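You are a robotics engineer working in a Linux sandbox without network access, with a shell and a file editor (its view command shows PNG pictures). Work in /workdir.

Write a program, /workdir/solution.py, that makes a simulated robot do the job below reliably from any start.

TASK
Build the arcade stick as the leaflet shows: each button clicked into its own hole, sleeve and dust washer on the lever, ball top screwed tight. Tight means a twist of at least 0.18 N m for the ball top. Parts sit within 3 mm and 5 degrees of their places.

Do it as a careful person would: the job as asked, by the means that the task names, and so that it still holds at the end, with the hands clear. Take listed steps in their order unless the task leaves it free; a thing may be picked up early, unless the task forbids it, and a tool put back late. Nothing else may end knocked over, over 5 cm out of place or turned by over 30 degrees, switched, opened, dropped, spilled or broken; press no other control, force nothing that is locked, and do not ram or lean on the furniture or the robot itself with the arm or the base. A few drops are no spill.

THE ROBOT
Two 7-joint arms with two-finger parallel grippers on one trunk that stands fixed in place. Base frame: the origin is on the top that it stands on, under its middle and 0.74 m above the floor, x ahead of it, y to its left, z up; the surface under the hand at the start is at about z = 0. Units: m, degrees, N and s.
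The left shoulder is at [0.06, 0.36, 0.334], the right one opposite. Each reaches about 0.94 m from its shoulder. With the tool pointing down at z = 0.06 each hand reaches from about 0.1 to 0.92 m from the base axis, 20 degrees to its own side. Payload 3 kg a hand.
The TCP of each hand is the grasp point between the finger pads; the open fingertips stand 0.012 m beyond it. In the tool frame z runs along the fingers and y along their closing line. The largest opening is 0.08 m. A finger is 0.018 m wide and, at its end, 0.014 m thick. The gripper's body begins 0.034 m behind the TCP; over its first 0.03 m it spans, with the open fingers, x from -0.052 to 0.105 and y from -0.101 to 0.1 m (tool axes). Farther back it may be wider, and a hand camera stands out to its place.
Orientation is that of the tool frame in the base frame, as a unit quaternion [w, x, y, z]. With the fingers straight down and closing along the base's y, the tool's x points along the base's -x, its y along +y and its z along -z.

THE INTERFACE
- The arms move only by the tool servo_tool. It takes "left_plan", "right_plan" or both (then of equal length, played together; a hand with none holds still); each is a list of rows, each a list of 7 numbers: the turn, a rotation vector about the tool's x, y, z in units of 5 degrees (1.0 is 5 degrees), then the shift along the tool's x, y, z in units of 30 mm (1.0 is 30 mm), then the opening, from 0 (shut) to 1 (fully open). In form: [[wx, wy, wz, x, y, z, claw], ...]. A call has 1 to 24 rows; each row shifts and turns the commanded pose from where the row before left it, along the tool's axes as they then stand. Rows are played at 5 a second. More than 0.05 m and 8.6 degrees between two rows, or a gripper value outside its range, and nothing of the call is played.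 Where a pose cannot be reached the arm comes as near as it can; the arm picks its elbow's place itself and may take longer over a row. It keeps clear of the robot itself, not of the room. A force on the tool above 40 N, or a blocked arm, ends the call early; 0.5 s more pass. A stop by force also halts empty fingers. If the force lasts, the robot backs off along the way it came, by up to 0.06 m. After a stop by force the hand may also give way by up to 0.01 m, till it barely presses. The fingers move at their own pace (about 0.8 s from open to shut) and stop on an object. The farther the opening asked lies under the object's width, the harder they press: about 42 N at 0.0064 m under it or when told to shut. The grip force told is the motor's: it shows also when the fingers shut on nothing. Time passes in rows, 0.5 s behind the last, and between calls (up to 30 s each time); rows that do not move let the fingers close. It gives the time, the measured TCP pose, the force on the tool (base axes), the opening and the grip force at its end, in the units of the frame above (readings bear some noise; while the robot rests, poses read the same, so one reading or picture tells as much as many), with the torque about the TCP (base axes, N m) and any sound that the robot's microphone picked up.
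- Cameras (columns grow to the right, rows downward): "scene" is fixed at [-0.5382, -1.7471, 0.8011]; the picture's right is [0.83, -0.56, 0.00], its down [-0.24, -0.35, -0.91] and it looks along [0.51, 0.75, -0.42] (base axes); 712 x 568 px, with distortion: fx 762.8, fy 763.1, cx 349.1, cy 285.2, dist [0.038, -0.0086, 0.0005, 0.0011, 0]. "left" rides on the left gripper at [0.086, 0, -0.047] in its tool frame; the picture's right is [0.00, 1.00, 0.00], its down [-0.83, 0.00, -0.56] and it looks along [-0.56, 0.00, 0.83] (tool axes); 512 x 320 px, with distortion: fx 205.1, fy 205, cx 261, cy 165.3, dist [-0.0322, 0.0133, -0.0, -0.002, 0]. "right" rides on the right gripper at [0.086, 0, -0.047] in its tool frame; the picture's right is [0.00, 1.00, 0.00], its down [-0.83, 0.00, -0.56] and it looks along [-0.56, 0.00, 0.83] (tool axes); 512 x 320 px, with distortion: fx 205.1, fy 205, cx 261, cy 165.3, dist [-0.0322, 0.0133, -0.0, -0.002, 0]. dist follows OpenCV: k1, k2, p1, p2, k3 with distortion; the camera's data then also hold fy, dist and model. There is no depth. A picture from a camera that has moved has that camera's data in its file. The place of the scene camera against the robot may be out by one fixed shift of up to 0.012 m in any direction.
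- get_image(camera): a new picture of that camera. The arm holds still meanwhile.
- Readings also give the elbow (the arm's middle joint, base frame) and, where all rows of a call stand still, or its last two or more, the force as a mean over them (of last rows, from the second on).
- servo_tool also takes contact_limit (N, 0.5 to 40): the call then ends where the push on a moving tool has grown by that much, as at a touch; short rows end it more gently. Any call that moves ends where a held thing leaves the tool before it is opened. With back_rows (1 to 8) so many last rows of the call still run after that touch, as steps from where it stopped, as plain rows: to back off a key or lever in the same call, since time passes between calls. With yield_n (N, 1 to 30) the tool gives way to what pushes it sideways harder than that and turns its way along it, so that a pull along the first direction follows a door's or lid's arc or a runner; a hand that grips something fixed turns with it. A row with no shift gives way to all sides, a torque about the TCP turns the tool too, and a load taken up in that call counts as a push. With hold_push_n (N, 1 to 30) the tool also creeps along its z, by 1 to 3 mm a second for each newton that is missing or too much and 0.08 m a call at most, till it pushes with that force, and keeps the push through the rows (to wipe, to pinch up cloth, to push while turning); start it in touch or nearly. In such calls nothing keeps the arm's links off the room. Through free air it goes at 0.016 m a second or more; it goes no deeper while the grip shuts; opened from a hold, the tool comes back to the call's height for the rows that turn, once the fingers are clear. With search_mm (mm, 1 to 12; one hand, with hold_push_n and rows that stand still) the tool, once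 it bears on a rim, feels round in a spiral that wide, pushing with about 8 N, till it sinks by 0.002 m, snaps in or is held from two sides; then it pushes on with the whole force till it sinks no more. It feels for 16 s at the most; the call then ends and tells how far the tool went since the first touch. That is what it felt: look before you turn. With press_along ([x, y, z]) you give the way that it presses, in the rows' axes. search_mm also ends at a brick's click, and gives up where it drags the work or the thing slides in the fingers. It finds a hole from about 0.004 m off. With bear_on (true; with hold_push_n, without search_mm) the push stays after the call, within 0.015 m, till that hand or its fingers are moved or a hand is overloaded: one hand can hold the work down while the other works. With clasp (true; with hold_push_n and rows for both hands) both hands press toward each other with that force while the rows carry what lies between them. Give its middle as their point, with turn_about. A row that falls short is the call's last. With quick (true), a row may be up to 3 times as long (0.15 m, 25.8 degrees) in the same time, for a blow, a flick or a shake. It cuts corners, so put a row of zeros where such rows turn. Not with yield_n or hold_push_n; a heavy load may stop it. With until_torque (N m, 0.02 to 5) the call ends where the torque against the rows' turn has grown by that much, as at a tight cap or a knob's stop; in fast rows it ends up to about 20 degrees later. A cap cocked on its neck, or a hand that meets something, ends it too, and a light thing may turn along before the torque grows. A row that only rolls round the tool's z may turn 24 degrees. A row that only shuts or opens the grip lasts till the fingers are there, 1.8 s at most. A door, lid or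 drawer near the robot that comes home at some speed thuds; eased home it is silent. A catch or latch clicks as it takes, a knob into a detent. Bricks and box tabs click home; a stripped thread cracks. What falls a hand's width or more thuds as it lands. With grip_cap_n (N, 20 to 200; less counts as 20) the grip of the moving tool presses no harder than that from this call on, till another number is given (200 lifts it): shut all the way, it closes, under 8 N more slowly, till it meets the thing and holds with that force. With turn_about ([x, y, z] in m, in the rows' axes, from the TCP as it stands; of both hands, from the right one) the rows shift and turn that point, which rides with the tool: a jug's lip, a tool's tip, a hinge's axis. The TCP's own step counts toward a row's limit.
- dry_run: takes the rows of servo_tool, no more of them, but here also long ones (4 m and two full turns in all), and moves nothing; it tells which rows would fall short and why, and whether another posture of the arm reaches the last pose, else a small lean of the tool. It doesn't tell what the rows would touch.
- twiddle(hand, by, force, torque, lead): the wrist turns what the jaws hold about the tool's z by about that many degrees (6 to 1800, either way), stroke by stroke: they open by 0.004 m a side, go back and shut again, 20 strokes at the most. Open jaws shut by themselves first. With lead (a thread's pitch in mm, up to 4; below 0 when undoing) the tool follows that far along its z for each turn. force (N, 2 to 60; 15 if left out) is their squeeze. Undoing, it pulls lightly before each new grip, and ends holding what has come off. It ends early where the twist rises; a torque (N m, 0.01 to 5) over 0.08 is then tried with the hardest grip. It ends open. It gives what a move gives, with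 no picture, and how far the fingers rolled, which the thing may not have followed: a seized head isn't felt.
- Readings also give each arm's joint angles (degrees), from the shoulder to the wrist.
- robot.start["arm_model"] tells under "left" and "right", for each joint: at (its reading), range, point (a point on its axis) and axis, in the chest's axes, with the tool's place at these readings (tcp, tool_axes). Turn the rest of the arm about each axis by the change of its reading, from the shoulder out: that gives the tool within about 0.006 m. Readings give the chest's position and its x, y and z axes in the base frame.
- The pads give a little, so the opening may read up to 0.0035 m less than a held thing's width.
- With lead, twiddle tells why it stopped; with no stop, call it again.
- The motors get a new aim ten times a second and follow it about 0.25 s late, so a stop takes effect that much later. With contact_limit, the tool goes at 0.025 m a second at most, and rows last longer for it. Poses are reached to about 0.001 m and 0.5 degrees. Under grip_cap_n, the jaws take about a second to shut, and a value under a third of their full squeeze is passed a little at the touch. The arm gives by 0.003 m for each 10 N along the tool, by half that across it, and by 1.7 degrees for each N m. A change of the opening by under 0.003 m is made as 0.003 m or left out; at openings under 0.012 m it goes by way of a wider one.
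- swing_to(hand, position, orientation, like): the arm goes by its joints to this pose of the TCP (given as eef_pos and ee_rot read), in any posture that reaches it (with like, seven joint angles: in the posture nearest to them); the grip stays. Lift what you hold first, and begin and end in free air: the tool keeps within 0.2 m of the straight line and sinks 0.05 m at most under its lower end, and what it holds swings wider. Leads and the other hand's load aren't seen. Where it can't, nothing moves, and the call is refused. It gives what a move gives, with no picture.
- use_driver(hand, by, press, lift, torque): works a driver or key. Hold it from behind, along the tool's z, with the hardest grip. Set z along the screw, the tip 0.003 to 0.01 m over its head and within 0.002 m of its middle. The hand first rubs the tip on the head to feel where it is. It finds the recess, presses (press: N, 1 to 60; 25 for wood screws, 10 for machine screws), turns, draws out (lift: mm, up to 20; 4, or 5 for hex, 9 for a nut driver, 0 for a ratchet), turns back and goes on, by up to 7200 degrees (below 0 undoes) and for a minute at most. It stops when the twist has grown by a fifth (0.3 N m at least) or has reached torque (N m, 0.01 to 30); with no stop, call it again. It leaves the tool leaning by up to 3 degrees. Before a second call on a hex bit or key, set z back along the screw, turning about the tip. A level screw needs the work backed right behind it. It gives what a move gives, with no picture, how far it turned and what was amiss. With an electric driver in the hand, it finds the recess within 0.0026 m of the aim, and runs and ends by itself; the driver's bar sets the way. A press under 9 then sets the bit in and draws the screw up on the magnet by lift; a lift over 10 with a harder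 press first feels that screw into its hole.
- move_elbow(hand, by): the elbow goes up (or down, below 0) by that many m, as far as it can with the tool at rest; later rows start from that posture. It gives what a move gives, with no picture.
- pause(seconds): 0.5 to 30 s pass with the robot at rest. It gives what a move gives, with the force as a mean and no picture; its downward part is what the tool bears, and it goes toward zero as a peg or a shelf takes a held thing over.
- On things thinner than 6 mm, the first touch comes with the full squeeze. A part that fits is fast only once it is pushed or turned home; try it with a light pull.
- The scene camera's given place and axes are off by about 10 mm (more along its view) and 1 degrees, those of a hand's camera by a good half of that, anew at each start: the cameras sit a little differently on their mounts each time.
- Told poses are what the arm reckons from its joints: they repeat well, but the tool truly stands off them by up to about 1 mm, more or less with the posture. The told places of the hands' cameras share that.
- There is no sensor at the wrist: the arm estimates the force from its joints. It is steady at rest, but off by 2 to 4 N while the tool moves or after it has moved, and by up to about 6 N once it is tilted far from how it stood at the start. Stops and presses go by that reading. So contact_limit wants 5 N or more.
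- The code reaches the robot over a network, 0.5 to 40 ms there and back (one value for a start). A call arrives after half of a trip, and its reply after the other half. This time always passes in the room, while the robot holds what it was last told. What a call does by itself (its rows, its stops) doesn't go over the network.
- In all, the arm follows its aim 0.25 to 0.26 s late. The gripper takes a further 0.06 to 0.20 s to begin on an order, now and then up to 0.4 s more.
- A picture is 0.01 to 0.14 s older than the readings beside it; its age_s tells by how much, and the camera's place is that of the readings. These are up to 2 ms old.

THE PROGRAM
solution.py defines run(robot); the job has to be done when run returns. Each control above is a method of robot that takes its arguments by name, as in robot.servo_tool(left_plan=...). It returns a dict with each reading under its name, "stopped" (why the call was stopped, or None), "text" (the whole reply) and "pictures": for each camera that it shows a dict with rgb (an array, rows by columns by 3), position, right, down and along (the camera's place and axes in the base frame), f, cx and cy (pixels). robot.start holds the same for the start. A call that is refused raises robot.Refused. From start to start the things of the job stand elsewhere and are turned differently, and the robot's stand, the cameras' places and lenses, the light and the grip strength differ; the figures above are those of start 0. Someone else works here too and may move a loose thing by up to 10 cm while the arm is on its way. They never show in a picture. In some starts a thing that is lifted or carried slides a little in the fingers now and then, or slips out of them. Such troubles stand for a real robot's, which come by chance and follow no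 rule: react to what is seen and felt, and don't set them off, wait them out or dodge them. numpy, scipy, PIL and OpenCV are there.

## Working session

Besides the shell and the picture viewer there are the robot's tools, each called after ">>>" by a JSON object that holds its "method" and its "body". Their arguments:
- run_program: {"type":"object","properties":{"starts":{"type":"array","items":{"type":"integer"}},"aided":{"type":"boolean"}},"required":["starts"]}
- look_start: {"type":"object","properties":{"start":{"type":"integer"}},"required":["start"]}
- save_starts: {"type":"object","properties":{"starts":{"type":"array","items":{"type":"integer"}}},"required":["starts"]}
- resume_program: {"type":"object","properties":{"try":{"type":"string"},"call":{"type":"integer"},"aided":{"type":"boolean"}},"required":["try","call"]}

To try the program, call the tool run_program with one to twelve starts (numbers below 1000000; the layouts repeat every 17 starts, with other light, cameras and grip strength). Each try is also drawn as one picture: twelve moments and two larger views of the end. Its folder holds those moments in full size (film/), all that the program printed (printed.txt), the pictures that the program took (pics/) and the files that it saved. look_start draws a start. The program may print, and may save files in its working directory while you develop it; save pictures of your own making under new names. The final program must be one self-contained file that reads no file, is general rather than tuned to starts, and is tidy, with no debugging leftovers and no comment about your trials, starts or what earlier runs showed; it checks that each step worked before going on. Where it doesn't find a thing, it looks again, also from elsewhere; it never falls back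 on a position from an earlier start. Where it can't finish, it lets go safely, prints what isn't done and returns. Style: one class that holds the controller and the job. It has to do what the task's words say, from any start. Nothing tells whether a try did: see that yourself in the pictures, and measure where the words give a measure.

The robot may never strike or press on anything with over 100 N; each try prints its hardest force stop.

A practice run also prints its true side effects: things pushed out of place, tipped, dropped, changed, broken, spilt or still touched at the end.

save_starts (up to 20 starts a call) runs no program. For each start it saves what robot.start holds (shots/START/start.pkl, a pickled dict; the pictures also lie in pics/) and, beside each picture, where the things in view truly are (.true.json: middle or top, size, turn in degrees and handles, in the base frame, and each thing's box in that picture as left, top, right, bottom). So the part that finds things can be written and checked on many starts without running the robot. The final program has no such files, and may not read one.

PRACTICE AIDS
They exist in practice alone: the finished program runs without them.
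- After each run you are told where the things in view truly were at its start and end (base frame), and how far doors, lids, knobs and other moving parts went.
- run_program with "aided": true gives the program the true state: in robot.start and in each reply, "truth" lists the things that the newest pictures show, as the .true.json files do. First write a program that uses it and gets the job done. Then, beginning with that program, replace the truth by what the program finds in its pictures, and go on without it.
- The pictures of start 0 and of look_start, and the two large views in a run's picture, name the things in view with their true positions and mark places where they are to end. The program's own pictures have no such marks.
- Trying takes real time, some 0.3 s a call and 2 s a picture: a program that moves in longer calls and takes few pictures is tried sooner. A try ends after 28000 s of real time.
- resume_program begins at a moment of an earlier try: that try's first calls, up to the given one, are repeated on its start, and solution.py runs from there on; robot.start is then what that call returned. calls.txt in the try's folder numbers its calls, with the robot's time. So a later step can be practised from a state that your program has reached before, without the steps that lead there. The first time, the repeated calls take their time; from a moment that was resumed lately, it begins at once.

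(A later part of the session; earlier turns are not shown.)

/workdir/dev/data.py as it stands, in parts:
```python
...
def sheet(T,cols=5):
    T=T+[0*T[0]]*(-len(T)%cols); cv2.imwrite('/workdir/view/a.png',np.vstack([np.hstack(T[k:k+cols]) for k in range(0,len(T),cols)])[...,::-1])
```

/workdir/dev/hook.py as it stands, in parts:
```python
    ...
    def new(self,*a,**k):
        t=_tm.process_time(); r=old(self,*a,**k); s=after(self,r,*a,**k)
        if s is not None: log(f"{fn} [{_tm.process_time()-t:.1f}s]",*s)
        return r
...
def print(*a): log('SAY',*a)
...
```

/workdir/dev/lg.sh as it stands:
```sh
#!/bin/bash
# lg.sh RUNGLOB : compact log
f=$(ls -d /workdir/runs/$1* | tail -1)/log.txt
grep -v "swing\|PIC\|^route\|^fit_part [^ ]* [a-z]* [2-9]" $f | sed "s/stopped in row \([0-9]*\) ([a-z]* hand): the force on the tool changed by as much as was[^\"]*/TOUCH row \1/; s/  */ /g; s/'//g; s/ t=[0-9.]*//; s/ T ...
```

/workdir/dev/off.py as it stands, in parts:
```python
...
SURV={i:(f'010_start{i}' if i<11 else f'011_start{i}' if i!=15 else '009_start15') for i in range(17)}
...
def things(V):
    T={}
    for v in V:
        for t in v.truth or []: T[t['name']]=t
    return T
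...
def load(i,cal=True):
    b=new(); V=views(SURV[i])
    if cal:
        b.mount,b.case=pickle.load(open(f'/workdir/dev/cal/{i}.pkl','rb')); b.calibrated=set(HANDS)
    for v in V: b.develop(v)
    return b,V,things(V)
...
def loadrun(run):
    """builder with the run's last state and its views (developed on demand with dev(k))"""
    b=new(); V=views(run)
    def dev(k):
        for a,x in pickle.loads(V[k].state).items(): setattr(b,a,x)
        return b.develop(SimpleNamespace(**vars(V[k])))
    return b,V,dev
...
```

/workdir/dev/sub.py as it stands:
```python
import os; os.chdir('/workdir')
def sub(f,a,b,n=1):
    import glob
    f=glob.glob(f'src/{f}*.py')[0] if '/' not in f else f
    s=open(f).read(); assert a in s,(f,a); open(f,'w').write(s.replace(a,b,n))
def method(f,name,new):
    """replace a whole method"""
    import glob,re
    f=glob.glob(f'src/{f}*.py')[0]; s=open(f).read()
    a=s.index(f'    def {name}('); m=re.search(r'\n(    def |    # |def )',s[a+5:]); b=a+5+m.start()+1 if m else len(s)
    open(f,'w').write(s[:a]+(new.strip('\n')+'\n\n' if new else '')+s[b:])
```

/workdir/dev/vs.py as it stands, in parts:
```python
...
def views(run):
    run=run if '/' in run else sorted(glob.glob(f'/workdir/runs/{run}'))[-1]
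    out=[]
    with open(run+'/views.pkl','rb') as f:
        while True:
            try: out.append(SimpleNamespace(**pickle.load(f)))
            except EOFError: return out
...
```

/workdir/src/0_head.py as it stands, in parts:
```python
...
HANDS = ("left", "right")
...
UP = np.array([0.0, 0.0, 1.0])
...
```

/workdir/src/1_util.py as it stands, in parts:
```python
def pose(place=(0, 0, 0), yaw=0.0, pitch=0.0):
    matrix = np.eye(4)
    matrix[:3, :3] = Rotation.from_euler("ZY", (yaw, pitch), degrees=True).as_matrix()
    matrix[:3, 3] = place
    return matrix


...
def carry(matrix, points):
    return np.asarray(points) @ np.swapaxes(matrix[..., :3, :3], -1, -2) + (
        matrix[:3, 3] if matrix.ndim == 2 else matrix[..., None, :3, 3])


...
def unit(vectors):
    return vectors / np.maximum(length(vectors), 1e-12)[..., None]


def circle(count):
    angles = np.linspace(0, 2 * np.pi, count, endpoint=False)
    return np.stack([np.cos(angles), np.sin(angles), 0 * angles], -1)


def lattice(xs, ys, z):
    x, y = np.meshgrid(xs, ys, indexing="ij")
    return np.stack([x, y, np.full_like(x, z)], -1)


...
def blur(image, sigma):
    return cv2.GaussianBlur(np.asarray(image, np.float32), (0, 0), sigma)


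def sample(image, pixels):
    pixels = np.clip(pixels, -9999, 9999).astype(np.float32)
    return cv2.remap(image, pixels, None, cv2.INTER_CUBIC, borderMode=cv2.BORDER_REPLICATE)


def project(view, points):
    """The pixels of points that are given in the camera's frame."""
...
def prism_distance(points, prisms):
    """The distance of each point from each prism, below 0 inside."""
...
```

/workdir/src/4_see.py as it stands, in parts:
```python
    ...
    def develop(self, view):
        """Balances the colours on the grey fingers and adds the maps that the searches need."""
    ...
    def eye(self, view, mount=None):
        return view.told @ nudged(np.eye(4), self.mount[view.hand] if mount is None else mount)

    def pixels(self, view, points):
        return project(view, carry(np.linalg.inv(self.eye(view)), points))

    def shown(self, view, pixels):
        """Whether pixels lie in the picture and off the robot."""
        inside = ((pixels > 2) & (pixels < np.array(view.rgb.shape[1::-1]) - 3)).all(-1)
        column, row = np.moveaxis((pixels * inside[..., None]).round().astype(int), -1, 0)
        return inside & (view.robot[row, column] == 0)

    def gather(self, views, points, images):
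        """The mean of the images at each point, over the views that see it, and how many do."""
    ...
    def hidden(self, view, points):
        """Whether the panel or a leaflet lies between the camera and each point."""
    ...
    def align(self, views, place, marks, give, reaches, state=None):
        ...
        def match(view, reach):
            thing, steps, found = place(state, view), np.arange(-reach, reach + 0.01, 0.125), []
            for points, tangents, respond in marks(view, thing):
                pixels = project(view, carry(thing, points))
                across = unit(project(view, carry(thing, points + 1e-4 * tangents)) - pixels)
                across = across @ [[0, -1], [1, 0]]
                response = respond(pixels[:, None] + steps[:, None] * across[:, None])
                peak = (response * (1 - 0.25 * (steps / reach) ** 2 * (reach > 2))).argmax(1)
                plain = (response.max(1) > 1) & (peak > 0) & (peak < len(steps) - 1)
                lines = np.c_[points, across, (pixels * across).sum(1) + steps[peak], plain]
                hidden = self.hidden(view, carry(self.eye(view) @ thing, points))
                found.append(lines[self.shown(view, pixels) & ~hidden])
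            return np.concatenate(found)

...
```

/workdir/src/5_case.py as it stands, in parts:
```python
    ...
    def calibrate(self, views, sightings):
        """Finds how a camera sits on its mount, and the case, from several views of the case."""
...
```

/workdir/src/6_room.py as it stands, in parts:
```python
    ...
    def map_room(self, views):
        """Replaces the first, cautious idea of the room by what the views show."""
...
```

View /workdir/view/a.png

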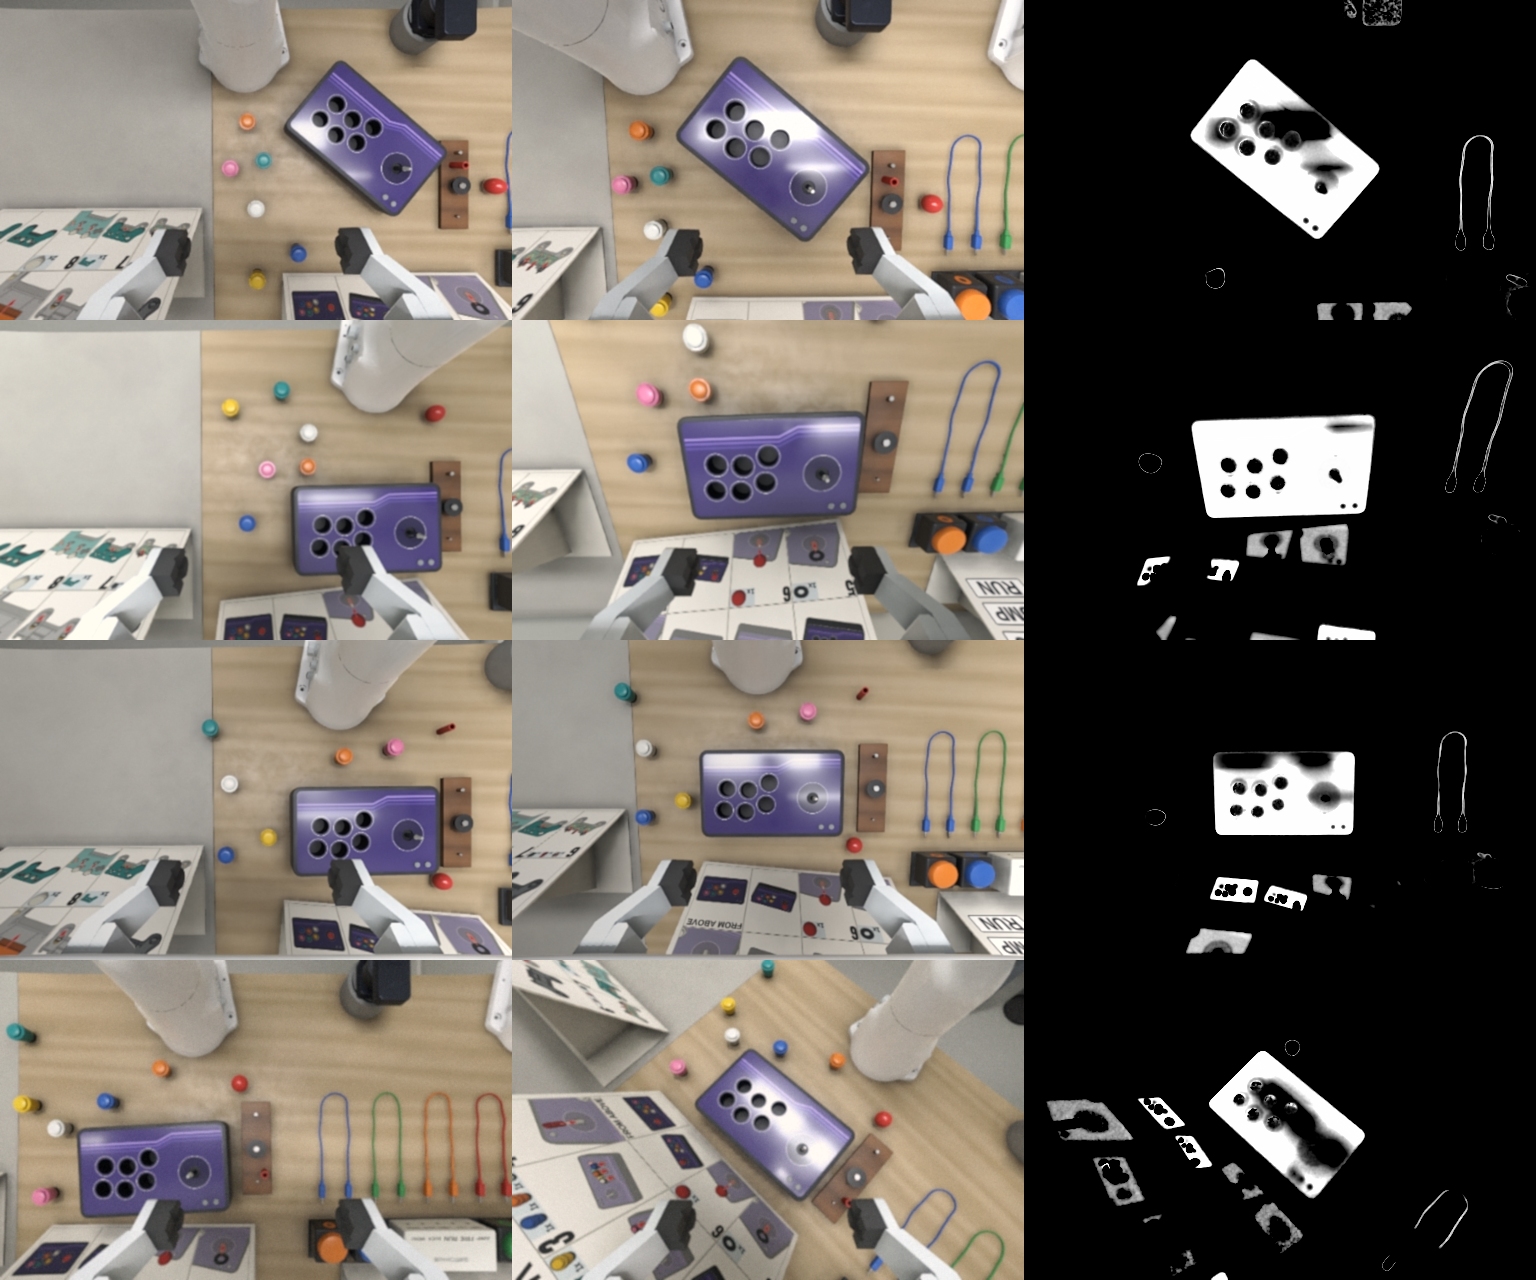

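```bash
cd /workdir/dev && python3 - <<'E'
from sub import *
sub('4','''                hidden = self.hidden(view, carry(self.eye(view) @ thing, points))
                found.append(lines[self.shown(view, pixels) & ~hidden])''','''                found.append(lines[self.shown(view, pixels)])''')
E
cd ..; dev/lg.sh 023_start102 200 | sed -n '/===== blue/,$p' | head -32
```

```text
===== blue call 180 pic 46 t 285.6
 #183 servo l n12 [ 0.2298 -0.3765 0.1272] w 0.0801 F [ 0.3 -1.6 -0.3] 
recognise [0.4s] blue (([ 0.17 , -0.4302, 0.0258]), ([-0., -0., 1.])) TRUE [0.17, -0.431, 0.017] tilt 0 yaw 142.0 z [0.0, 0.033]
plan_taking [1.0s] right rough roll 0 10.9 yaw 14 tilt 48 [ -7. 3. -2. 170. -21. 54. -3.]
 #189 servo r n2 [ 0.3628 -0.5353 0.5483] w 0.0465 F [0. 0.1 1.4] 
 DRY right hand would fall short: row 1 (row 1: the arm would meet the robots body; short by 0.003 m and 0.0 degrees; another posture of the arm reaches the last pose)
SAY blue: the right arm would fall short
 #194 servo r n9 [ 0.191 -0.4248 0.1052] w 0.0465 F [1.3 1.2 1.5] {contact_limit: 12} 
recognise [0.4s] blue (([ 0.17 , -0.4304, 0.0258]), ([ 0., -0., 1.])) TRUE [0.17, -0.431, 0.017] tilt 0 yaw 142.0 z [0.0, 0.033]
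plan_taking [1.0s] right rough roll 0 11.1 yaw -17 tilt 54 [-21. 8. -3. 163. -6. 63. -2.]
 #201 servo r n2 [ 0.3626 -0.5351 0.5485] w 0.0465 F [ 0.5 -1.2 0.7] 
fit_part [0.0s] blue 1 [ 0.1716 -0.4293 0.0258] d [1.6 1.1 0. ] lean 0 met [0.9] TRUE [0.17, -0.431, 0.017] tilt 0 yaw 142.0 z [0.0, 0.033]
 #207 servo r n13 [ 0.1744 -0.4298 0.0362] w 0.0465 F [2.5 0.5 3.8] {contact_limit: 9} 
 #208 servo r n1 [ 0.1743 -0.4298 0.0363] w 0.0465 F [2.8 0.3 3.6] 
 #209 servo r n2 [ 0.1743 -0.4298 0.0363] w 0.0317 F [2.7 0.6 3.6] 
 #210 servo r n8 [ 0.1929 -0.4363 0.0758] w 0.0317 F [1.5 0.7 3. ] 
 #215 servo r n13 [0.5305 0.139 0.0946] w 0.0315 F [-1. -0.6 3. ] {contact_limit: 7} {stopped: "TOUCH row 3", stopped in row 3 (right hand): "the force on the tool changed by as much as was asked; the
 #216 servo r n2 [0.5312 0.1386 0.0946] w 0.0406 F [ 0.7 -0.1 0.2] 
 #217 servo r n4 [0.5308 0.1382 0.1343] w 0.0406 F [-0.1 -0.1 0.5] 
recognise [1.8s] blue None TRUE [0.535, 0.135, 0.077] tilt 0 yaw -48.0 z [0.06, 0.093]
recognise [1.8s] blue None TRUE [0.535, 0.135, 0.077] tilt 0 yaw -48.0 z [0.06, 0.093]
recognise [1.8s] blue None TRUE [0.535, 0.135, 0.077] tilt 0 yaw -48.0 z [0.06, 0.093]
recognise [1.8s] blue None TRUE [0.535, 0.135, 0.077] tilt 0 yaw -48.0 z [0.06, 0.093]
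recognise [1.8s] blue None TRUE [0.535, 0.135, 0.077] tilt 0 yaw -48.0 z [0.06, 0.093]
SAY blue: it cant be found
recognise [1.7s] blue None TRUE [0.535, 0.135, 0.077] tilt 0 yaw -48.0 z [0.06, 0.093]
recognise [1.7s] blue None TRUE [0.535, 0.135, 0.077] tilt 0 yaw -48.0 z [0.06, 0.093]
recognise [1.7s] blue None TRUE [0.535, 0.135, 0.077] tilt 0 yaw -48.0 z [0.06, 0.093]
recognise [1.7s] blue None TRUE [0.535, 0.135, 0.077] tilt 0 yaw -48.0 z [0.06, 0.093]
SAY blue: it cant be found
recognise [1.6s] blue None TRUE [0.535, 0.135, 0.077] tilt 0 yaw -48.0 z [0.06, 0.093]
recognise [1.6s] blue None TRUE [0.535, 0.135, 0.077] tilt 0 yaw -48.0 z [0.06, 0.093]
```

```bash
cd /workdir/dev && cat > t_map.py <<'E'
from data import *
def draw(b,V,T,k=700):
    pts=lattice(np.arange(0,.75,1/k),np.arange(-.9,.6,1/k),0)
    im=np.dstack([b.gather(V,pts,[v.image[...,c].astype(np.float32) for v in V])[0] for c in range(3)]).clip(0,255).astype(np.uint8).copy()
    px=lambda p:(int((p[1]+.9)*k),int(p[0]*k))
    for z,col in((.03,(255,0,0)),(.15,(255,0,255))):
        m=(prism_distance(pts[::2,::2]+z*UP,b.scenery+b.block).min(-1)<0).astype(np.uint8)
        cv2.drawContours(im,[c*2 for c in cv2.findContours(m,cv2.RETR_LIST,cv2.CHAIN_APPROX_SIMPLE)[0]],-1,col,1)
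    for p in b.bare: cv2.circle(im,px(p),2,(0,160,0),-1)
    for n,t in T.items():
        if 'size' in t and 'yaw' in t and t['size'][0]>.06:
            c=carry(pose(t['centre'],t['yaw']),np.array([(1,1,0),(1,-1,0),(-1,-1,0),(-1,1,0)])*t['size']/2); cv2.polylines(im,[np.array([px(p) for p in c])],True,(0,0,255))
    return im[::-1,::-1]
if __name__=='__main__':
    out=[]
    for run in sys.argv[1:]:
        b,V,dev=loadrun(run); ks=[v.n for v in V if 'tour/sweep' in v.tag]
        ks=[k for k in ks if V[k].hand=='right'][-3:]+ks[-3:]; W=[dev(k) for k in ks]
        dev(min(v.n for v in V if 'locate' in v.tag)); T=things(V[:15])
        if os.environ.get('NEW'): b.map_room(W)
        out.append(draw(b,W,T))
    if len(out)==1: out.append(cv2.resize(np.vstack([np.hstack([v.rgb for v in W[k:k+3]]) for k in(0,3)]),out[0].shape[1::-1])); print({n:(t['centre'],t.get('size')) for n,t in T.items() if not any(k in n for k in('button','plug','lead','ball','washer','sleeve'))})
    sheet(out,1+(len(out)>2))
E
python3 t_map.py 023_start102
```

```text
{'arcade stick case': ([0.361, -0.445, 0.044], [0.28, 0.17, 0.088]), 'peg block': ([0.33, -0.227, 0.014], [0.06, 0.19, 0.027]), 'arcade stick leaflet': ([0.566, -0.489, 0.133], [0.42, 0.193, 0.265]), 'gamepad leaflet': ([0.469, -0.96, 0.133], [0.42, 0.193, 0.265])}
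```

View /workdir/view/a.png

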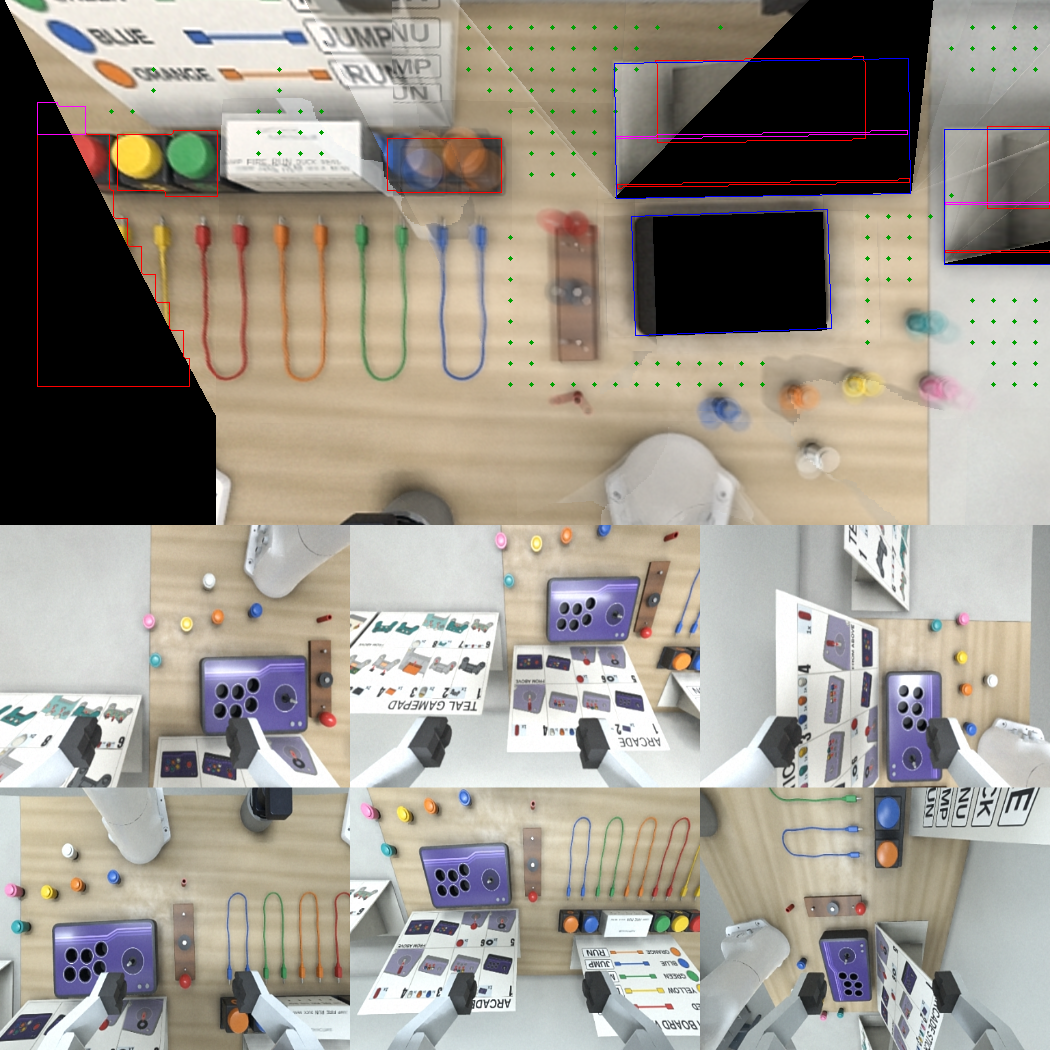

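```bash
cd /workdir; dev/lg.sh 023_start103 190 | sed -n '/===== blue/,/===== orange/p' | grep -v REFUSED | sed 's/{contact_limit: \([0-9]*\)}/cl\1/; s/, stopped in row.*//' | head -75
```

```text
===== blue call 139 pic 30 t 210.2
SAY blue: the left camera cant be brought there
recognise [0.4s] blue (([ 0.1506, -0.5131, 0.0258]), ([-0., -0., 1.])) TRUE [0.152, -0.512, 0.017] tilt 0 yaw 80.0 z [0.0, 0.033]
plan_taking [1.6s] right rough roll 0 6.0 yaw -55 tilt 42 [-51. 5. -6. 163. -1. 54. -1.]
 #162 servo r n2 [ 0.3628 -0.5349 0.5489] w 0.0462 F [-0.9 -1.5 -2.6] 
fit_part [0.0s] blue 1 [ 0.1517 -0.5131 0.0258] d [ 1.1 -0.1 0. ] lean 0 met [0.97] TRUE [0.152, -0.512, 0.017] tilt 0 yaw 80.0 z [0.0, 0.033]
 #168 servo r n14 [ 0.1535 -0.5156 0.0282] w 0.0462 F [-2. -0.9 -0.6] cl9 
 #169 servo r n1 [ 0.1534 -0.5156 0.0283] w 0.0462 F [-2. -1. -0.6] 
 #170 servo r n2 [ 0.1528 -0.5154 0.0287] w 0.0314 F [-1.6 -1.8 0. ] 
 #171 servo r n8 [ 0.1627 -0.5289 0.073 ] w 0.0314 F [-2.4 0.1 0.3] 
 #176 servo r n11 [0.3225 0.171 0.0367] w 0.0314 F [-0.5 -0.3 0.8] cl7 
 #177 servo r n16 [0.3231 0.171 0.0337] w 0.0314 F [0.2 0.1 1.5] cl5 {stopped: "TOUCH row 6"
 #178 servo r n2 [0.3228 0.1713 0.0339] w 0.0403 F [ 0.1 -0.7 1.3] 
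 #179 servo r n4 [0.3223 0.1711 0.0744] w 0.0403 F [ 0.5 -0.3 -0.9] 
recognise [1.7s] blue (([0.3204, 0.1721, 0.0258]), ([-0., 0., 1.])) TRUE [0.32, 0.172, 0.018] tilt 6 yaw 165.0 z [-0.001, 0.036]
plan_taking [0.4s] left roll -0 0.9 yaw -37 tilt -0 [ 32. 0. 4. 170. -0. 10. -1.]
 #184 servo l n2 [0.4095 0.3599 0.5485] w 0.0459 F [ 1. -0.3 -0.4] 
fit_part [0.0s] blue 1 [0.3226 0.1718 0.0258] d [ 2.2 -0.3 -0. ] lean 0 met [0.61] TRUE [0.32, 0.172, 0.018] tilt 6 yaw 165.0 z [-0.001, 0.036]
 #190 servo l n14 [0.3225 0.1721 0.0295] w 0.0459 F [ 0.5 -0.4 -0.5] cl9 
 #191 servo l n1 [0.3233 0.1713 0.0297] w 0.0459 F [ 0.9 -1.5 -1. ] 
 #192 servo l n2 [0.3233 0.1714 0.0297] w 0.0314 F [ 1.2 -1.4 -1. ] 
 #193 servo l n8 [0.3225 0.1722 0.08 ] w 0.0314 F [ 0.9 -0.6 -1.5] 
 #197 servo l n6 [ 0.3051 -0.3198 0.1028] w 0.0314 F [ 0.5 -1. -0.4] 
fit_case [0.0s] [ 0.3241 -0.234 0.0528] -95.50 d [ 0.2 -0.7 0.4] TRUE [0.324, -0.234, 0.044] tilt 0 yaw -96.0 z [0.0, 0.088]
fit_part [0.0s] blue 1 [ 0.3034 -0.3153 0.0964] d [ 2.5 -1.5 2.1] lean 0 met [0.17] TRUE [0.302, -0.318, 0.091] tilt 5 yaw 146.0 z [0.073, 0.109]
fit_part [0.0s] blue 1 [ 0.3045 -0.3197 0.0984] d [ 1.7 -3.3 1.8] lean 0 met [0.59] TRUE [0.302, -0.318, 0.091] tilt 5 yaw 146.0 z [0.073, 0.109]
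fit_part [0.0s] blue 1 [ 0.3037 -0.3186 0.1004] d [-0.9 0.5 1.5] lean 0 met [0.73] TRUE [0.302, -0.318, 0.091] tilt 5 yaw 146.0 z [0.073, 0.109]
fit_part [0.0s] blue 1 [ 0.3061 -0.3218 0.0987] d [-0.4 0. -2.5] lean 0 met [0.62] TRUE [0.302, -0.318, 0.091] tilt 5 yaw 146.0 z [0.073, 0.109]
fit_part [0.0s] blue 1 [ 0.3042 -0.3188 0.1055] d [-4.1 5.8 2.1] lean 0 met [0.39] TRUE [0.302, -0.318, 0.091] tilt 5 yaw 146.0 z [0.073, 0.109]
check_hold [0.1s] blue held [ 0.8 -0. 3.9] slant 0 true [ 3.3 -1.5 11.8] 5 w 0.0314 grip 43.4
 #200 servo l n3 [ 0.3045 -0.32 0.0863] w 0.0314 F [ 1.5 -1.8 -0.3] 
 #201 servo l n11 [ 0.3059 -0.3205 0.0716] w 0.0314 F [ 0.9 -1.2 1.7] cl8 
 #202 servo l n2 [ 0.3059 -0.3205 0.0705] w 0.0396 F [ 0.3 -0.7 0.7] 
 #203 servo l n5 [ 0.3053 -0.3204 0.1107] w 0.0396 F [ 0.6 -1.3 0.6] 
 #204 servo l n2 [ 0.3053 -0.3205 0.1107] w 0.0 F [ 0.6 -1.2 0.6] 
 #205 servo l n6 [ 0.3053 -0.321 0.1562] w 0.0 F [ 0.5 -0.8 -0.5] 
 #206 servo l n6 [ 0.3038 -0.3194 0.1182] w 0.0 F [ 0.7 -0.9 -0.1] 
fit_case [0.0s] [ 0.3244 -0.2338 0.053 ] -95.47 d [0.3 0.2 0.2] TRUE [0.324, -0.234, 0.044] tilt 0 yaw -96.0 z [0.0, 0.088]
 #209 servo l n10 [ 0.3051 -0.3194 0.0856] w 0.0 F [ 0.8 -1.3 1.2] cl7 {stopped: "TOUCH row 10"
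 #210 servo l n24 [ 0.3052 -0.3201 0.0856] w 0.0 F [ 0.8 -1.4 0.6] cl18 {stopped: "TOUCH row 11"
 #211 servo l n24 [ 0.3051 -0.3198 0.0855] w 0.0 F [-0.8 0.5 1.4] cl30 {stopped: "TOUCH row 16"
 #212 servo l n4 [ 0.3054 -0.3186 0.1185] w 0.0 F [ 0. -0.1 -0.3] 
SAY blue: it doesnt go down
 #213 servo l n9 [ 0.3051 -0.319 0.1539] w 0.0 F [ 1.1 1.7 -0.7] cl12 
 #214 servo l n2 [ 0.305 -0.3191 0.1536] w 0.0 F [ 1. 1.5 -0.8] 
 #217 servo l n6 [ 0.3058 -0.3186 0.1186] w 0.0 F [ 0.3 -0.9 1.4] 
fit_case [0.0s] [ 0.3241 -0.2338 0.053 ] -95.47 d [-0.2 -0. 0. ] TRUE [0.324, -0.234, 0.044] tilt 0 yaw -96.0 z [0.0, 0.088]
 #220 servo l n10 [ 0.3049 -0.3199 0.0857] w 0.0 F [ 0.3 -0.2 -0.9] cl7 {stopped: "TOUCH row 10"
 #221 servo l n24 [ 0.305 -0.3202 0.0857] w 0.0 F [0.8 0.1 1.7] cl18 {stopped: "TOUCH row 11"
 #222 servo l n24 [ 0.3047 -0.3209 0.0856] w 0.0 F [ 0.7 -0.7 1.5] cl30 {stopped: "TOUCH row 18"
 #223 servo l n4 [ 0.3044 -0.3176 0.1184] w 0.0 F [ 1. -0.4 -0.9] 
SAY blue: it doesnt go down
 #224 servo l n9 [ 0.3049 -0.3179 0.153 ] w 0.0 F [ 1.4 -0.5 -0.1] cl12 
recognise [1.0s] blue (([ 0.3062, -0.3202, 0.054 ]), ([-0., 0., 1.])) TRUE [0.305, -0.32, 0.055] tilt 14 yaw 142.0 z [0.034, 0.076]
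 #232 servo l n2 [0.4095 0.3599 0.5484] w 0.0 F [ 1.1 -1.3 -1. ] 
 #235 servo l n12 [ 0.306 -0.3204 0.1176] w 0.0 F [ 0.4 -1. 0.5] 
fit_case [0.0s] [ 0.324 -0.2335 0.0529] -95.51 d [-0.1 0. 0.5] TRUE [0.324, -0.234, 0.044] tilt 0 yaw -96.0 z [0.0, 0.088]
 #238 servo l n10 [ 0.304 -0.3192 0.0857] w 0.0 F [ 0.1 -0.8 1.2] cl7 {stopped: "TOUCH row 10"
 #239 servo l n13 [ 0.3041 -0.3196 0.0856] w 0.0 F [ 0.6 -1.1 1. ] cl18 {stopped: "TOUCH row 11"
 #240 servo l n24 [ 0.3037 -0.3199 0.0856] w 0.0 F [-0.7 -0.7 1.4] cl30 {stopped: "TOUCH row 17"
 #241 servo l n4 [ 0.3055 -0.3179 0.1189] w 0.0 F [ 0.6 -0.2 -0.1] 
SAY blue: it doesnt go down
 #242 servo l n9 [ 0.3055 -0.3182 0.1531] w 0.0 F [ 1. -1.3 -0.9] cl12 
 #243 servo l n2 [ 0.3054 -0.3182 0.1529] w 0.0 F [ 0.9 -1. -1. ] 
fit_case [0.0s] [ 0.3242 -0.2337 0.0528] -95.47 d [ 0.2 -0.1 -0.1] TRUE [0.324, -0.234, 0.044] tilt 0 yaw -96.0 z [0.0, 0.088]
 #247 servo l n10 [ 0.3049 -0.3197 0.086 ] w 0.0 F [ 0.8 -0.6 1.2] cl7 {stopped: "TOUCH row 10"
 #248 servo l n13 [ 0.3044 -0.3196 0.0859] w 0.0 F [ 0.2 -1.1 1.9] cl18 {stopped: "TOUCH row 11"
 #249 servo l n13 [ 0.3042 -0.3201 0.0853] w 0.0 F [-2.3 8.2 23. ] cl30 
 #250 servo l n12 [ 0.3034 -0.3202 0.085 ] w 0.0 F [ 1.5 0.4 -0.9] cl30 {stopped: stopped in row 9 (left hand): the force on the tool passed its limit at 42 N (the readings ar
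 #251 servo l n4 [ 0.3051 -0.319 0.1179] w 0.0 F [ 0.8 0.3 -0.7] 
SAY blue: it doesnt go down
 #252 servo l n9 [ 0.3056 -0.3194 0.1531] w 0.0 F [ 1.2 -0.4 -0.1] cl12 
 #256 servo l n12 [ 0.2893 -0.3122 0.1821] w 0.0 F [ 0.3 0.9 -0.2] 
recognise [1.0s] blue None TRUE [0.305, -0.32, 0.055] tilt 12 yaw 141.0 z [0.034, 0.075]
recognise [1.5s] blue (([ 0.3053, -0.3202, 0.0596]), ([ 0., 0., -1.])) TRUE [0.305, -0.32, 0.055] tilt 12 yaw 141.0 z [0.034, 0.075]
```

```bash
cd /workdir; sed -i "s/| cut -c1/| grep -v REFUSED | sed 's\/{contact_limit: \\\\([0-9]*\\\\)}\/cl\\\\1\/; s\/, stopped in row.*\/\/; s\/ yaw [-0-9.]* z .*\/\/; s\/ \\\\[[0-9.]*s\\\\]\/\/' | cut -c1/" dev/lg.sh; dev/lg.sh 023_start103 190 | sed -n '/===== sleeve/,/===== washer/p' | head -22; dev/lg.sh 023_start113 190 | sed -n '/===== washer/,$p' | head -34
```

```text
===== sleeve call 394 pic 80 t 634.2
recognise sleeve (([ 0.4469, -0.2229, 0.015 ]), ([0., 0., 1.])) TRUE [0.447, -0.222, 0.015] tilt 0
plan_taking left roll 0 2.6 yaw -1 tilt 6 [54. 47. 2. 85. 5. 51. 51.]
 #401 servo l n2 [0.4095 0.3595 0.5482] w 0.0259 F [ 1.5 -0.1 -1.5] 
fit_part sleeve 1 [ 0.4484 -0.2215 0.015 ] d [1.5 1.4 0. ] lean 0 met [0.79] TRUE [0.447, -0.222, 0.015] tilt 0
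 #407 servo l n14 [ 0.4484 -0.2216 0.027 ] w 0.0259 F [ 1.1 0.1 -0.3] cl9 
 #408 servo l n1 [ 0.4493 -0.2209 0.0285] w 0.0259 F [ 1. 0. -0.6] 
 #409 servo l n2 [ 0.4493 -0.2209 0.0284] w 0.0129 F [ 1. -0.1 -0.7] 
 #410 servo l n8 [ 0.4515 -0.2215 0.0772] w 0.0129 F [ 0.4 -0.4 -0.9] 
fit_case [ 0.3247 -0.234 0.0525] -95.47 d [ 0.4 0.1 -0.1] TRUE [0.324, -0.234, 0.044] tilt 0
fit_part sleeve 1 [ 0.3376 -0.1559 0.1176] d [ 4.6 -0.6 -1.7] lean 0 met [0.55] TRUE [0.339, -0.157, 0.123] tilt 0
fit_part sleeve 1 [ 0.3389 -0.1563 0.124 ] d [ 2.6 -0.1 2.7] lean 0 met [0.71] TRUE [0.339, -0.157, 0.123] tilt 0
fit_part sleeve 1 [ 0.3389 -0.1563 0.1243] d [-0.8 0.9 1.1] lean 0 met [0.96] TRUE [0.339, -0.157, 0.123] tilt 0
fit_part sleeve 1 [ 0.3391 -0.1564 0.1241] d [-4. 1.8 -1. ] lean 0 met [0.95] TRUE [0.339, -0.157, 0.123] tilt 0
fit_part sleeve 1 [ 0.3455 -0.1577 0.1268] d [-1. 1.4 -0.2] lean 0 met [0.11] TRUE [0.339, -0.157, 0.123] tilt 0
check_hold sleeve held [-0.5 -0. 13.4] slant 6 true [ 0.3 0. 13.7] 0 w 0.0129 grip 44.5
 #415 servo l n3 [ 0.3407 -0.1574 0.1204] w 0.0129 F [ 1.2 -1. 0.1] 
 #416 servo l n13 [ 0.3416 -0.1579 0.1003] w 0.0078 F [1.5 1.1 0.6] cl8 
 #417 servo l n13 [ 0.3416 -0.1579 0.1005] w 0.0 F [1.8 0.9 0.6] cl8 {stopped: stopped in row 1 (left hand): the held thing left the tool; the commanded pose is now the measured one
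 #418 servo l n3 [ 0.342 -0.1486 0.0999] w 0.0 F [-6.7 -0.6 9.3] {hold_push_n: 8, search_mm: 4} {the left tool went since the first touch: [0.0005, 0.0095, 0.0001]}
SAY sleeve: it doesnt go in
 #419 servo l n9 [ 0.3453 -0.1461 0.1325] w 0.0 F [ 0.9 -0.4 -0.3] cl12 
===== washer call 535 pic 135 t 794.3
recognise washer (([ 0.3217, -0.2271, 0.023 ]), ([ 0., -0., 1.])) TRUE [0.322, -0.226, 0.023] tilt 0
plan_taking left roll 0 0.8 yaw -87 tilt -0 [ 63. 37. 3. 106. -3. 38. -20.]
 #540 servo l n2 [0.4092 0.3596 0.5483] w 0.0513 F [ 0.3 -0.9 0.3] 
fit_part washer 1 [ 0.3221 -0.2277 0.023 ] d [ 0.4 -0.7 -0. ] lean 0 met [0.93] TRUE [0.322, -0.226, 0.023] tilt 0
 #546 servo l n14 [ 0.3225 -0.2276 0.0266] w 0.0513 F [ 0.2 -1. -0.7] cl9 
 #547 servo l n1 [ 0.3226 -0.2276 0.0268] w 0.0513 F [ 0.3 -0.9 -0.7] 
 #548 servo l n2 [ 0.3226 -0.2276 0.0268] w 0.0369 F [ 0.3 -1.1 -0.5] 
 #549 servo l n8 [ 0.3213 -0.2275 0.0773] w 0.0369 F [ 0. -0.8 -0.9] 
fit_case [ 0.3578 -0.4176 0.054 ] -87.08 d [0.3 0.5 1.4] TRUE [0.358, -0.418, 0.044] tilt 0
fit_part washer 1 [ 0.3613 -0.3322 0.1042] d [ 0. 1. -0.8] lean 0 met [0.15] TRUE [0.362, -0.337, 0.109] tilt 1
fit_part washer 1 [ 0.362 -0.3393 0.1101] d [ 0.6 -2.8 2.9] lean 0 met [0.96] TRUE [0.362, -0.337, 0.109] tilt 1
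fit_part washer 1 [ 0.362 -0.3395 0.1099] d [0.4 0.3 0.5] lean 0 met [0.95] TRUE [0.362, -0.337, 0.109] tilt 1
fit_part washer 1 [ 0.362 -0.3398 0.1098] d [ 0.3 3.4 -1.9] lean 0 met [0.95] TRUE [0.362, -0.337, 0.109] tilt 1
fit_part washer 1 [ 0.3653 -0.3484 0.1132] d [ 3.4 -2. -0.6] lean 0 met [0.39] TRUE [0.362, -0.337, 0.109] tilt 1
check_hold washer held [-0.1 -0. 3.8] slant 0 true [2.7 0.5 4.2] 1 w 0.0353 grip 40.9
 #554 servo l n3 [ 0.3621 -0.3386 0.0995] w 0.0353 F [ 0.4 -1.5 -2. ] 
 #555 servo l n1 [ 0.3617 -0.3399 0.0984] w 0.0353 F [ 1.2 -1.1 -1.2] 
 #556 servo l n1 [ 0.362 -0.3389 0.0985] w 0.0353 F [ 0.8 -1.1 -0.7] 
 #557 servo l n18 [ 0.3619 -0.3396 0.0828] w 0.0353 F [ 1.5 -2.1 -1.6] cl8 {stopped: "TOUCH row 17"
 #558 servo l n3 [ 0.3635 -0.3397 0.0817] w 0.0342 F [-0.3 -1.2 1.3] {hold_push_n: 8, search_mm: 4} {stopped: stopped in row 3 (left hand): it sank and bears again, or is held from two sides
SAY washer: it doesnt go in
 #559 servo l n9 [ 0.3631 -0.3394 0.1164] w 0.0342 F [ 0.5 -0.7 -1. ] cl12 
 #560 pause r n0 [ 0.3626 -0.5349 0.5488] w 0.0 F [ 0.2 0.6 -1.6] {seconds: 1} 
SAY washer: the left arm was held up: stopped (left hand): the held thing left the tool; the commanded pose is now the measured one
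 #563 servo l n9 [ 0.3688 -0.2483 0.1449] w 0.0 F [-0.7 -2. 0.2] cl12 
 #564 pause r n0 [ 0.3627 -0.5347 0.5486] w 0.0 F [ 0.5 0.2 -1.6] {seconds: 1} 
 #565 servo l n2 [ 0.3687 -0.2483 0.145 ] w 0.0578 F [-0.8 -1.9 0.1] 
 #566 servo l n5 [ 0.3683 -0.2483 0.186 ] w 0.0578 F [-0.2 -1.2 0.1] 
recognise washer None TRUE [0.288, 0.136, 0.018] tilt 90
recognise washer None TRUE [0.288, 0.136, 0.018] tilt 90
recognise washer None TRUE [0.288, 0.136, 0.018] tilt 90
recognise washer None TRUE [0.288, 0.136, 0.018] tilt 90
recognise washer None TRUE [0.288, 0.136, 0.018] tilt 90
```

```bash
cd /workdir/dev
cat > t_tmp.py <<'E'
from data import *
T=[]
for i in (2,7):
    b,V,_=load(i)
    for v in (V[4],V[11]):
      for s in(-1,1):
        P=np.array([(x,s*(.04+y),z) for x in(-.009,.009) for y in(0,.014) for z in(.012,-.006)]); u=b.pixels(v,carry(v.tool,P)); c=u.mean(0); k=5
        im=cv2.warpAffine(np.clip(v.image*1.3,0,255).astype(np.uint8),np.array([[k,0,180-k*c[0]],[0,k,180-k*c[1]]]),(360,360),flags=cv2.INTER_CUBIC)
        for j,p in enumerate(u): a=tuple(((p-c)*k+180).round().astype(int)); cv2.circle(im,a,2,(0,255,0),-1); cv2.putText(im,str(j),a,0,.5,(255,0,0))
        T.append(im)
sheet(T,4)
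E
python3 t_tmp.py; cat t_cal.py
```

```text
from off import *
def cal(b,views,S,loose):
    m,case,_=b.calibrate(views,S)
    if not loose: return m,case,None
    ids={id(v):k for k,v in enumerate(views)}
    def place(s,v):
        k=12+3*ids[id(v)]; return np.linalg.inv(shifted(b.eye(v,s[:6]),s[k:k+3]))@nudged(case,s[6:12])
    give=np.array([0.008]*3+[0.01]*3+[0.02,0.02,2e-4,1e-6,1e-6,0.05]+[loose]*3*len(views))
    s,met=b.align(views,place,b.case_marks,give,(2,1.5),np.r_[m,np.zeros(len(give)-6)])
    return s[:6],nudged(case,s[6:12]),s[12:].reshape(-1,3)
D={}
for i in range(17):
    b,V,T=load(i,False); f=f'/tmp/S{i}.pkl'
    if not os.path.exists(f): pickle.dump([b.sight_case(v) for v in V],open(f,'wb'))
    S=pickle.load(open(f,'rb')); c=T['arcade stick case']
    for loose in(0,.0002,.0006):
        M={};C={}
        for h in HANDS:
            ids=[k for k,v in enumerate(V) if v.hand==h and S[k] is not None]
            M[h],C[h],o=cal(b,[V[k] for k in ids],[S[k] for k in ids],loose)
            if i in(2,3) and loose==.0006: print(i,h,M[h][:3]*1e3,np.degrees(M[h][3:]),'\n',o.T*1e3)
        D.setdefault(loose,[]).append([yawof(C['left'])-yawof(C['right']),*(C['left']-C['right'])[:2,3]*1e3,*(C['right'][:2,3]-c['centre'][:2])*1e3])
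        if loose==.0006: pickle.dump((M,C['right']),open(f'/workdir/dev/cal/{i}.pkl','wb'))
for k,d in D.items(): print(k,np.sqrt(np.mean(np.square(d),0)))
```

View /workdir/view/a.png

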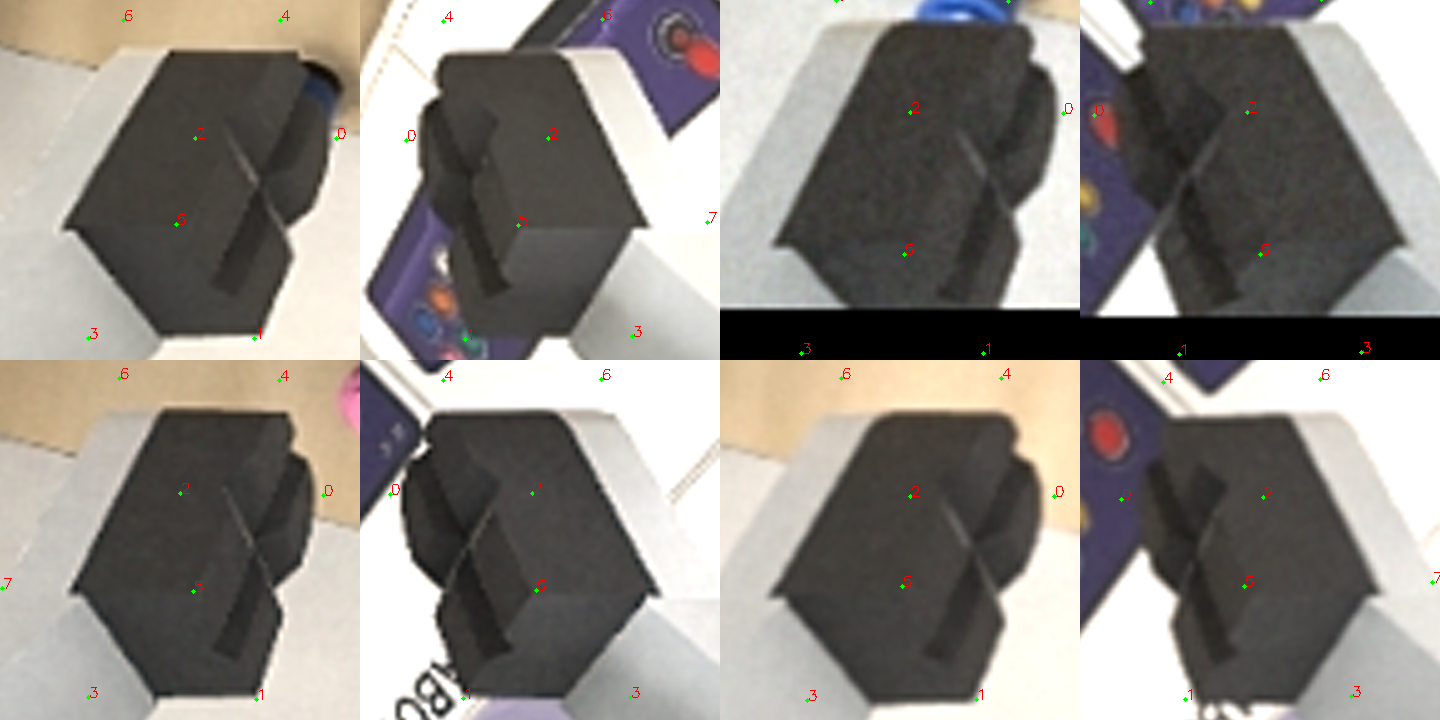

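```bash
cd /workdir/dev && cat > t_pad.py <<'E'
from data import *
from scipy.optimize import least_squares
import gc
C=[]
for i in range(17):
    b=new(); V=views(SURV[i]); S=pickle.load(open(f'/tmp/S{i}.pkl','rb'))
    for h in HANDS:
        ids=[k for k,v in enumerate(V) if v.hand==h and S[k] is not None]; W=[b.develop(SimpleNamespace(**vars(V[k]))) for k in ids]
        b.mount[h],c,_=b.calibrate(W,[S[k] for k in ids]); v=W[-1]
        C.append(SimpleNamespace(M=np.linalg.inv(b.eye(v))@v.tool,g=blur(v.image.mean(2),.6),lens=v.lens,distortion=v.distortion,w=v.width)); del W; gc.collect()
pickle.dump(C,open('/tmp/pad.pkl','wb'))
E
cat > t_pad2.py <<'E'
from data import *
from scipy.optimize import least_squares
C=pickle.load(open('/tmp/pad.pkl','rb'))
p0=np.array([(.008,.0505,.0105),(.009,.0505,-.005),(-.009,.0505,-.005)]); p=p0.copy()
def pts(p):
    e=np.linspace(p[:-1],p[1:],10)[2:-2].transpose(1,0,2).reshape(-1,3); t=np.repeat(unit(np.diff(p,axis=0)),6,0)
    return np.r_[e,e*[1,-1,1]],np.r_[t,-t*[1,-1,1]]
for reach in (6,4,3):
    Ms=[]; st=np.arange(-reach,reach+.01,.125)
    for c in C:
        P,t=pts(p); u=project(c,carry(c.M,P)); a=unit(project(c,carry(c.M,P+1e-4*t))-u)@[[0,-1],[1,0]]
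        px=u[:,None]+st[:,None]*a[:,None]; r=sample(c.g,px+a[:,None])-sample(c.g,px-a[:,None])
        Ms.append((a,(u*a).sum(1)+st[r.argmax(1)],(r.max(1)>20)&(u[:,1]<316)))
    res=lambda q:np.array([((project(c,carry(c.M,pts(q.reshape(3,3))[0]))*a).sum(1)-o)*ok for c,(a,o,ok) in zip(C,Ms)])
    p=least_squares(lambda q:np.r_[res(q).ravel()/4,(q-p0.ravel())/.001],p.ravel(),x_scale=.001).x.reshape(3,3)
    print(p.ravel()*1e3,np.mean([m[2] for m in Ms]))
R=res(p).reshape(-1,4,6); print('per-edge sd',R.mean(2).std(0),'within',R.std(2).mean(),'max',abs(R.mean(2)).max(0)); print(np.corrcoef(R.mean(2).T))
E
python3 t_pad.py; python3 t_pad2.py
```

```text
[ 7.48 50.2  10.46  8.61 49.68 -5.15 -9.   49.7  -5.02] 0.9963235294117647
[ 7.52 50.21 10.47  8.62 49.64 -5.15 -9.   49.73 -5.03] 0.9963235294117647
[ 7.54 50.18 10.48  8.62 49.63 -5.15 -9.   49.75 -5.03] 0.9963235294117647
per-edge sd [1.31 1.27 1.18 1.44] within 0.1310625089445112 max [2.99 3.   3.01 3.  ]
[[ 1.    0.58 -0.67 -0.67]
 [ 0.58  1.   -0.64 -0.09]
 [-0.67 -0.64  1.    0.67]
 [-0.67 -0.09  0.67  1.  ]]
```

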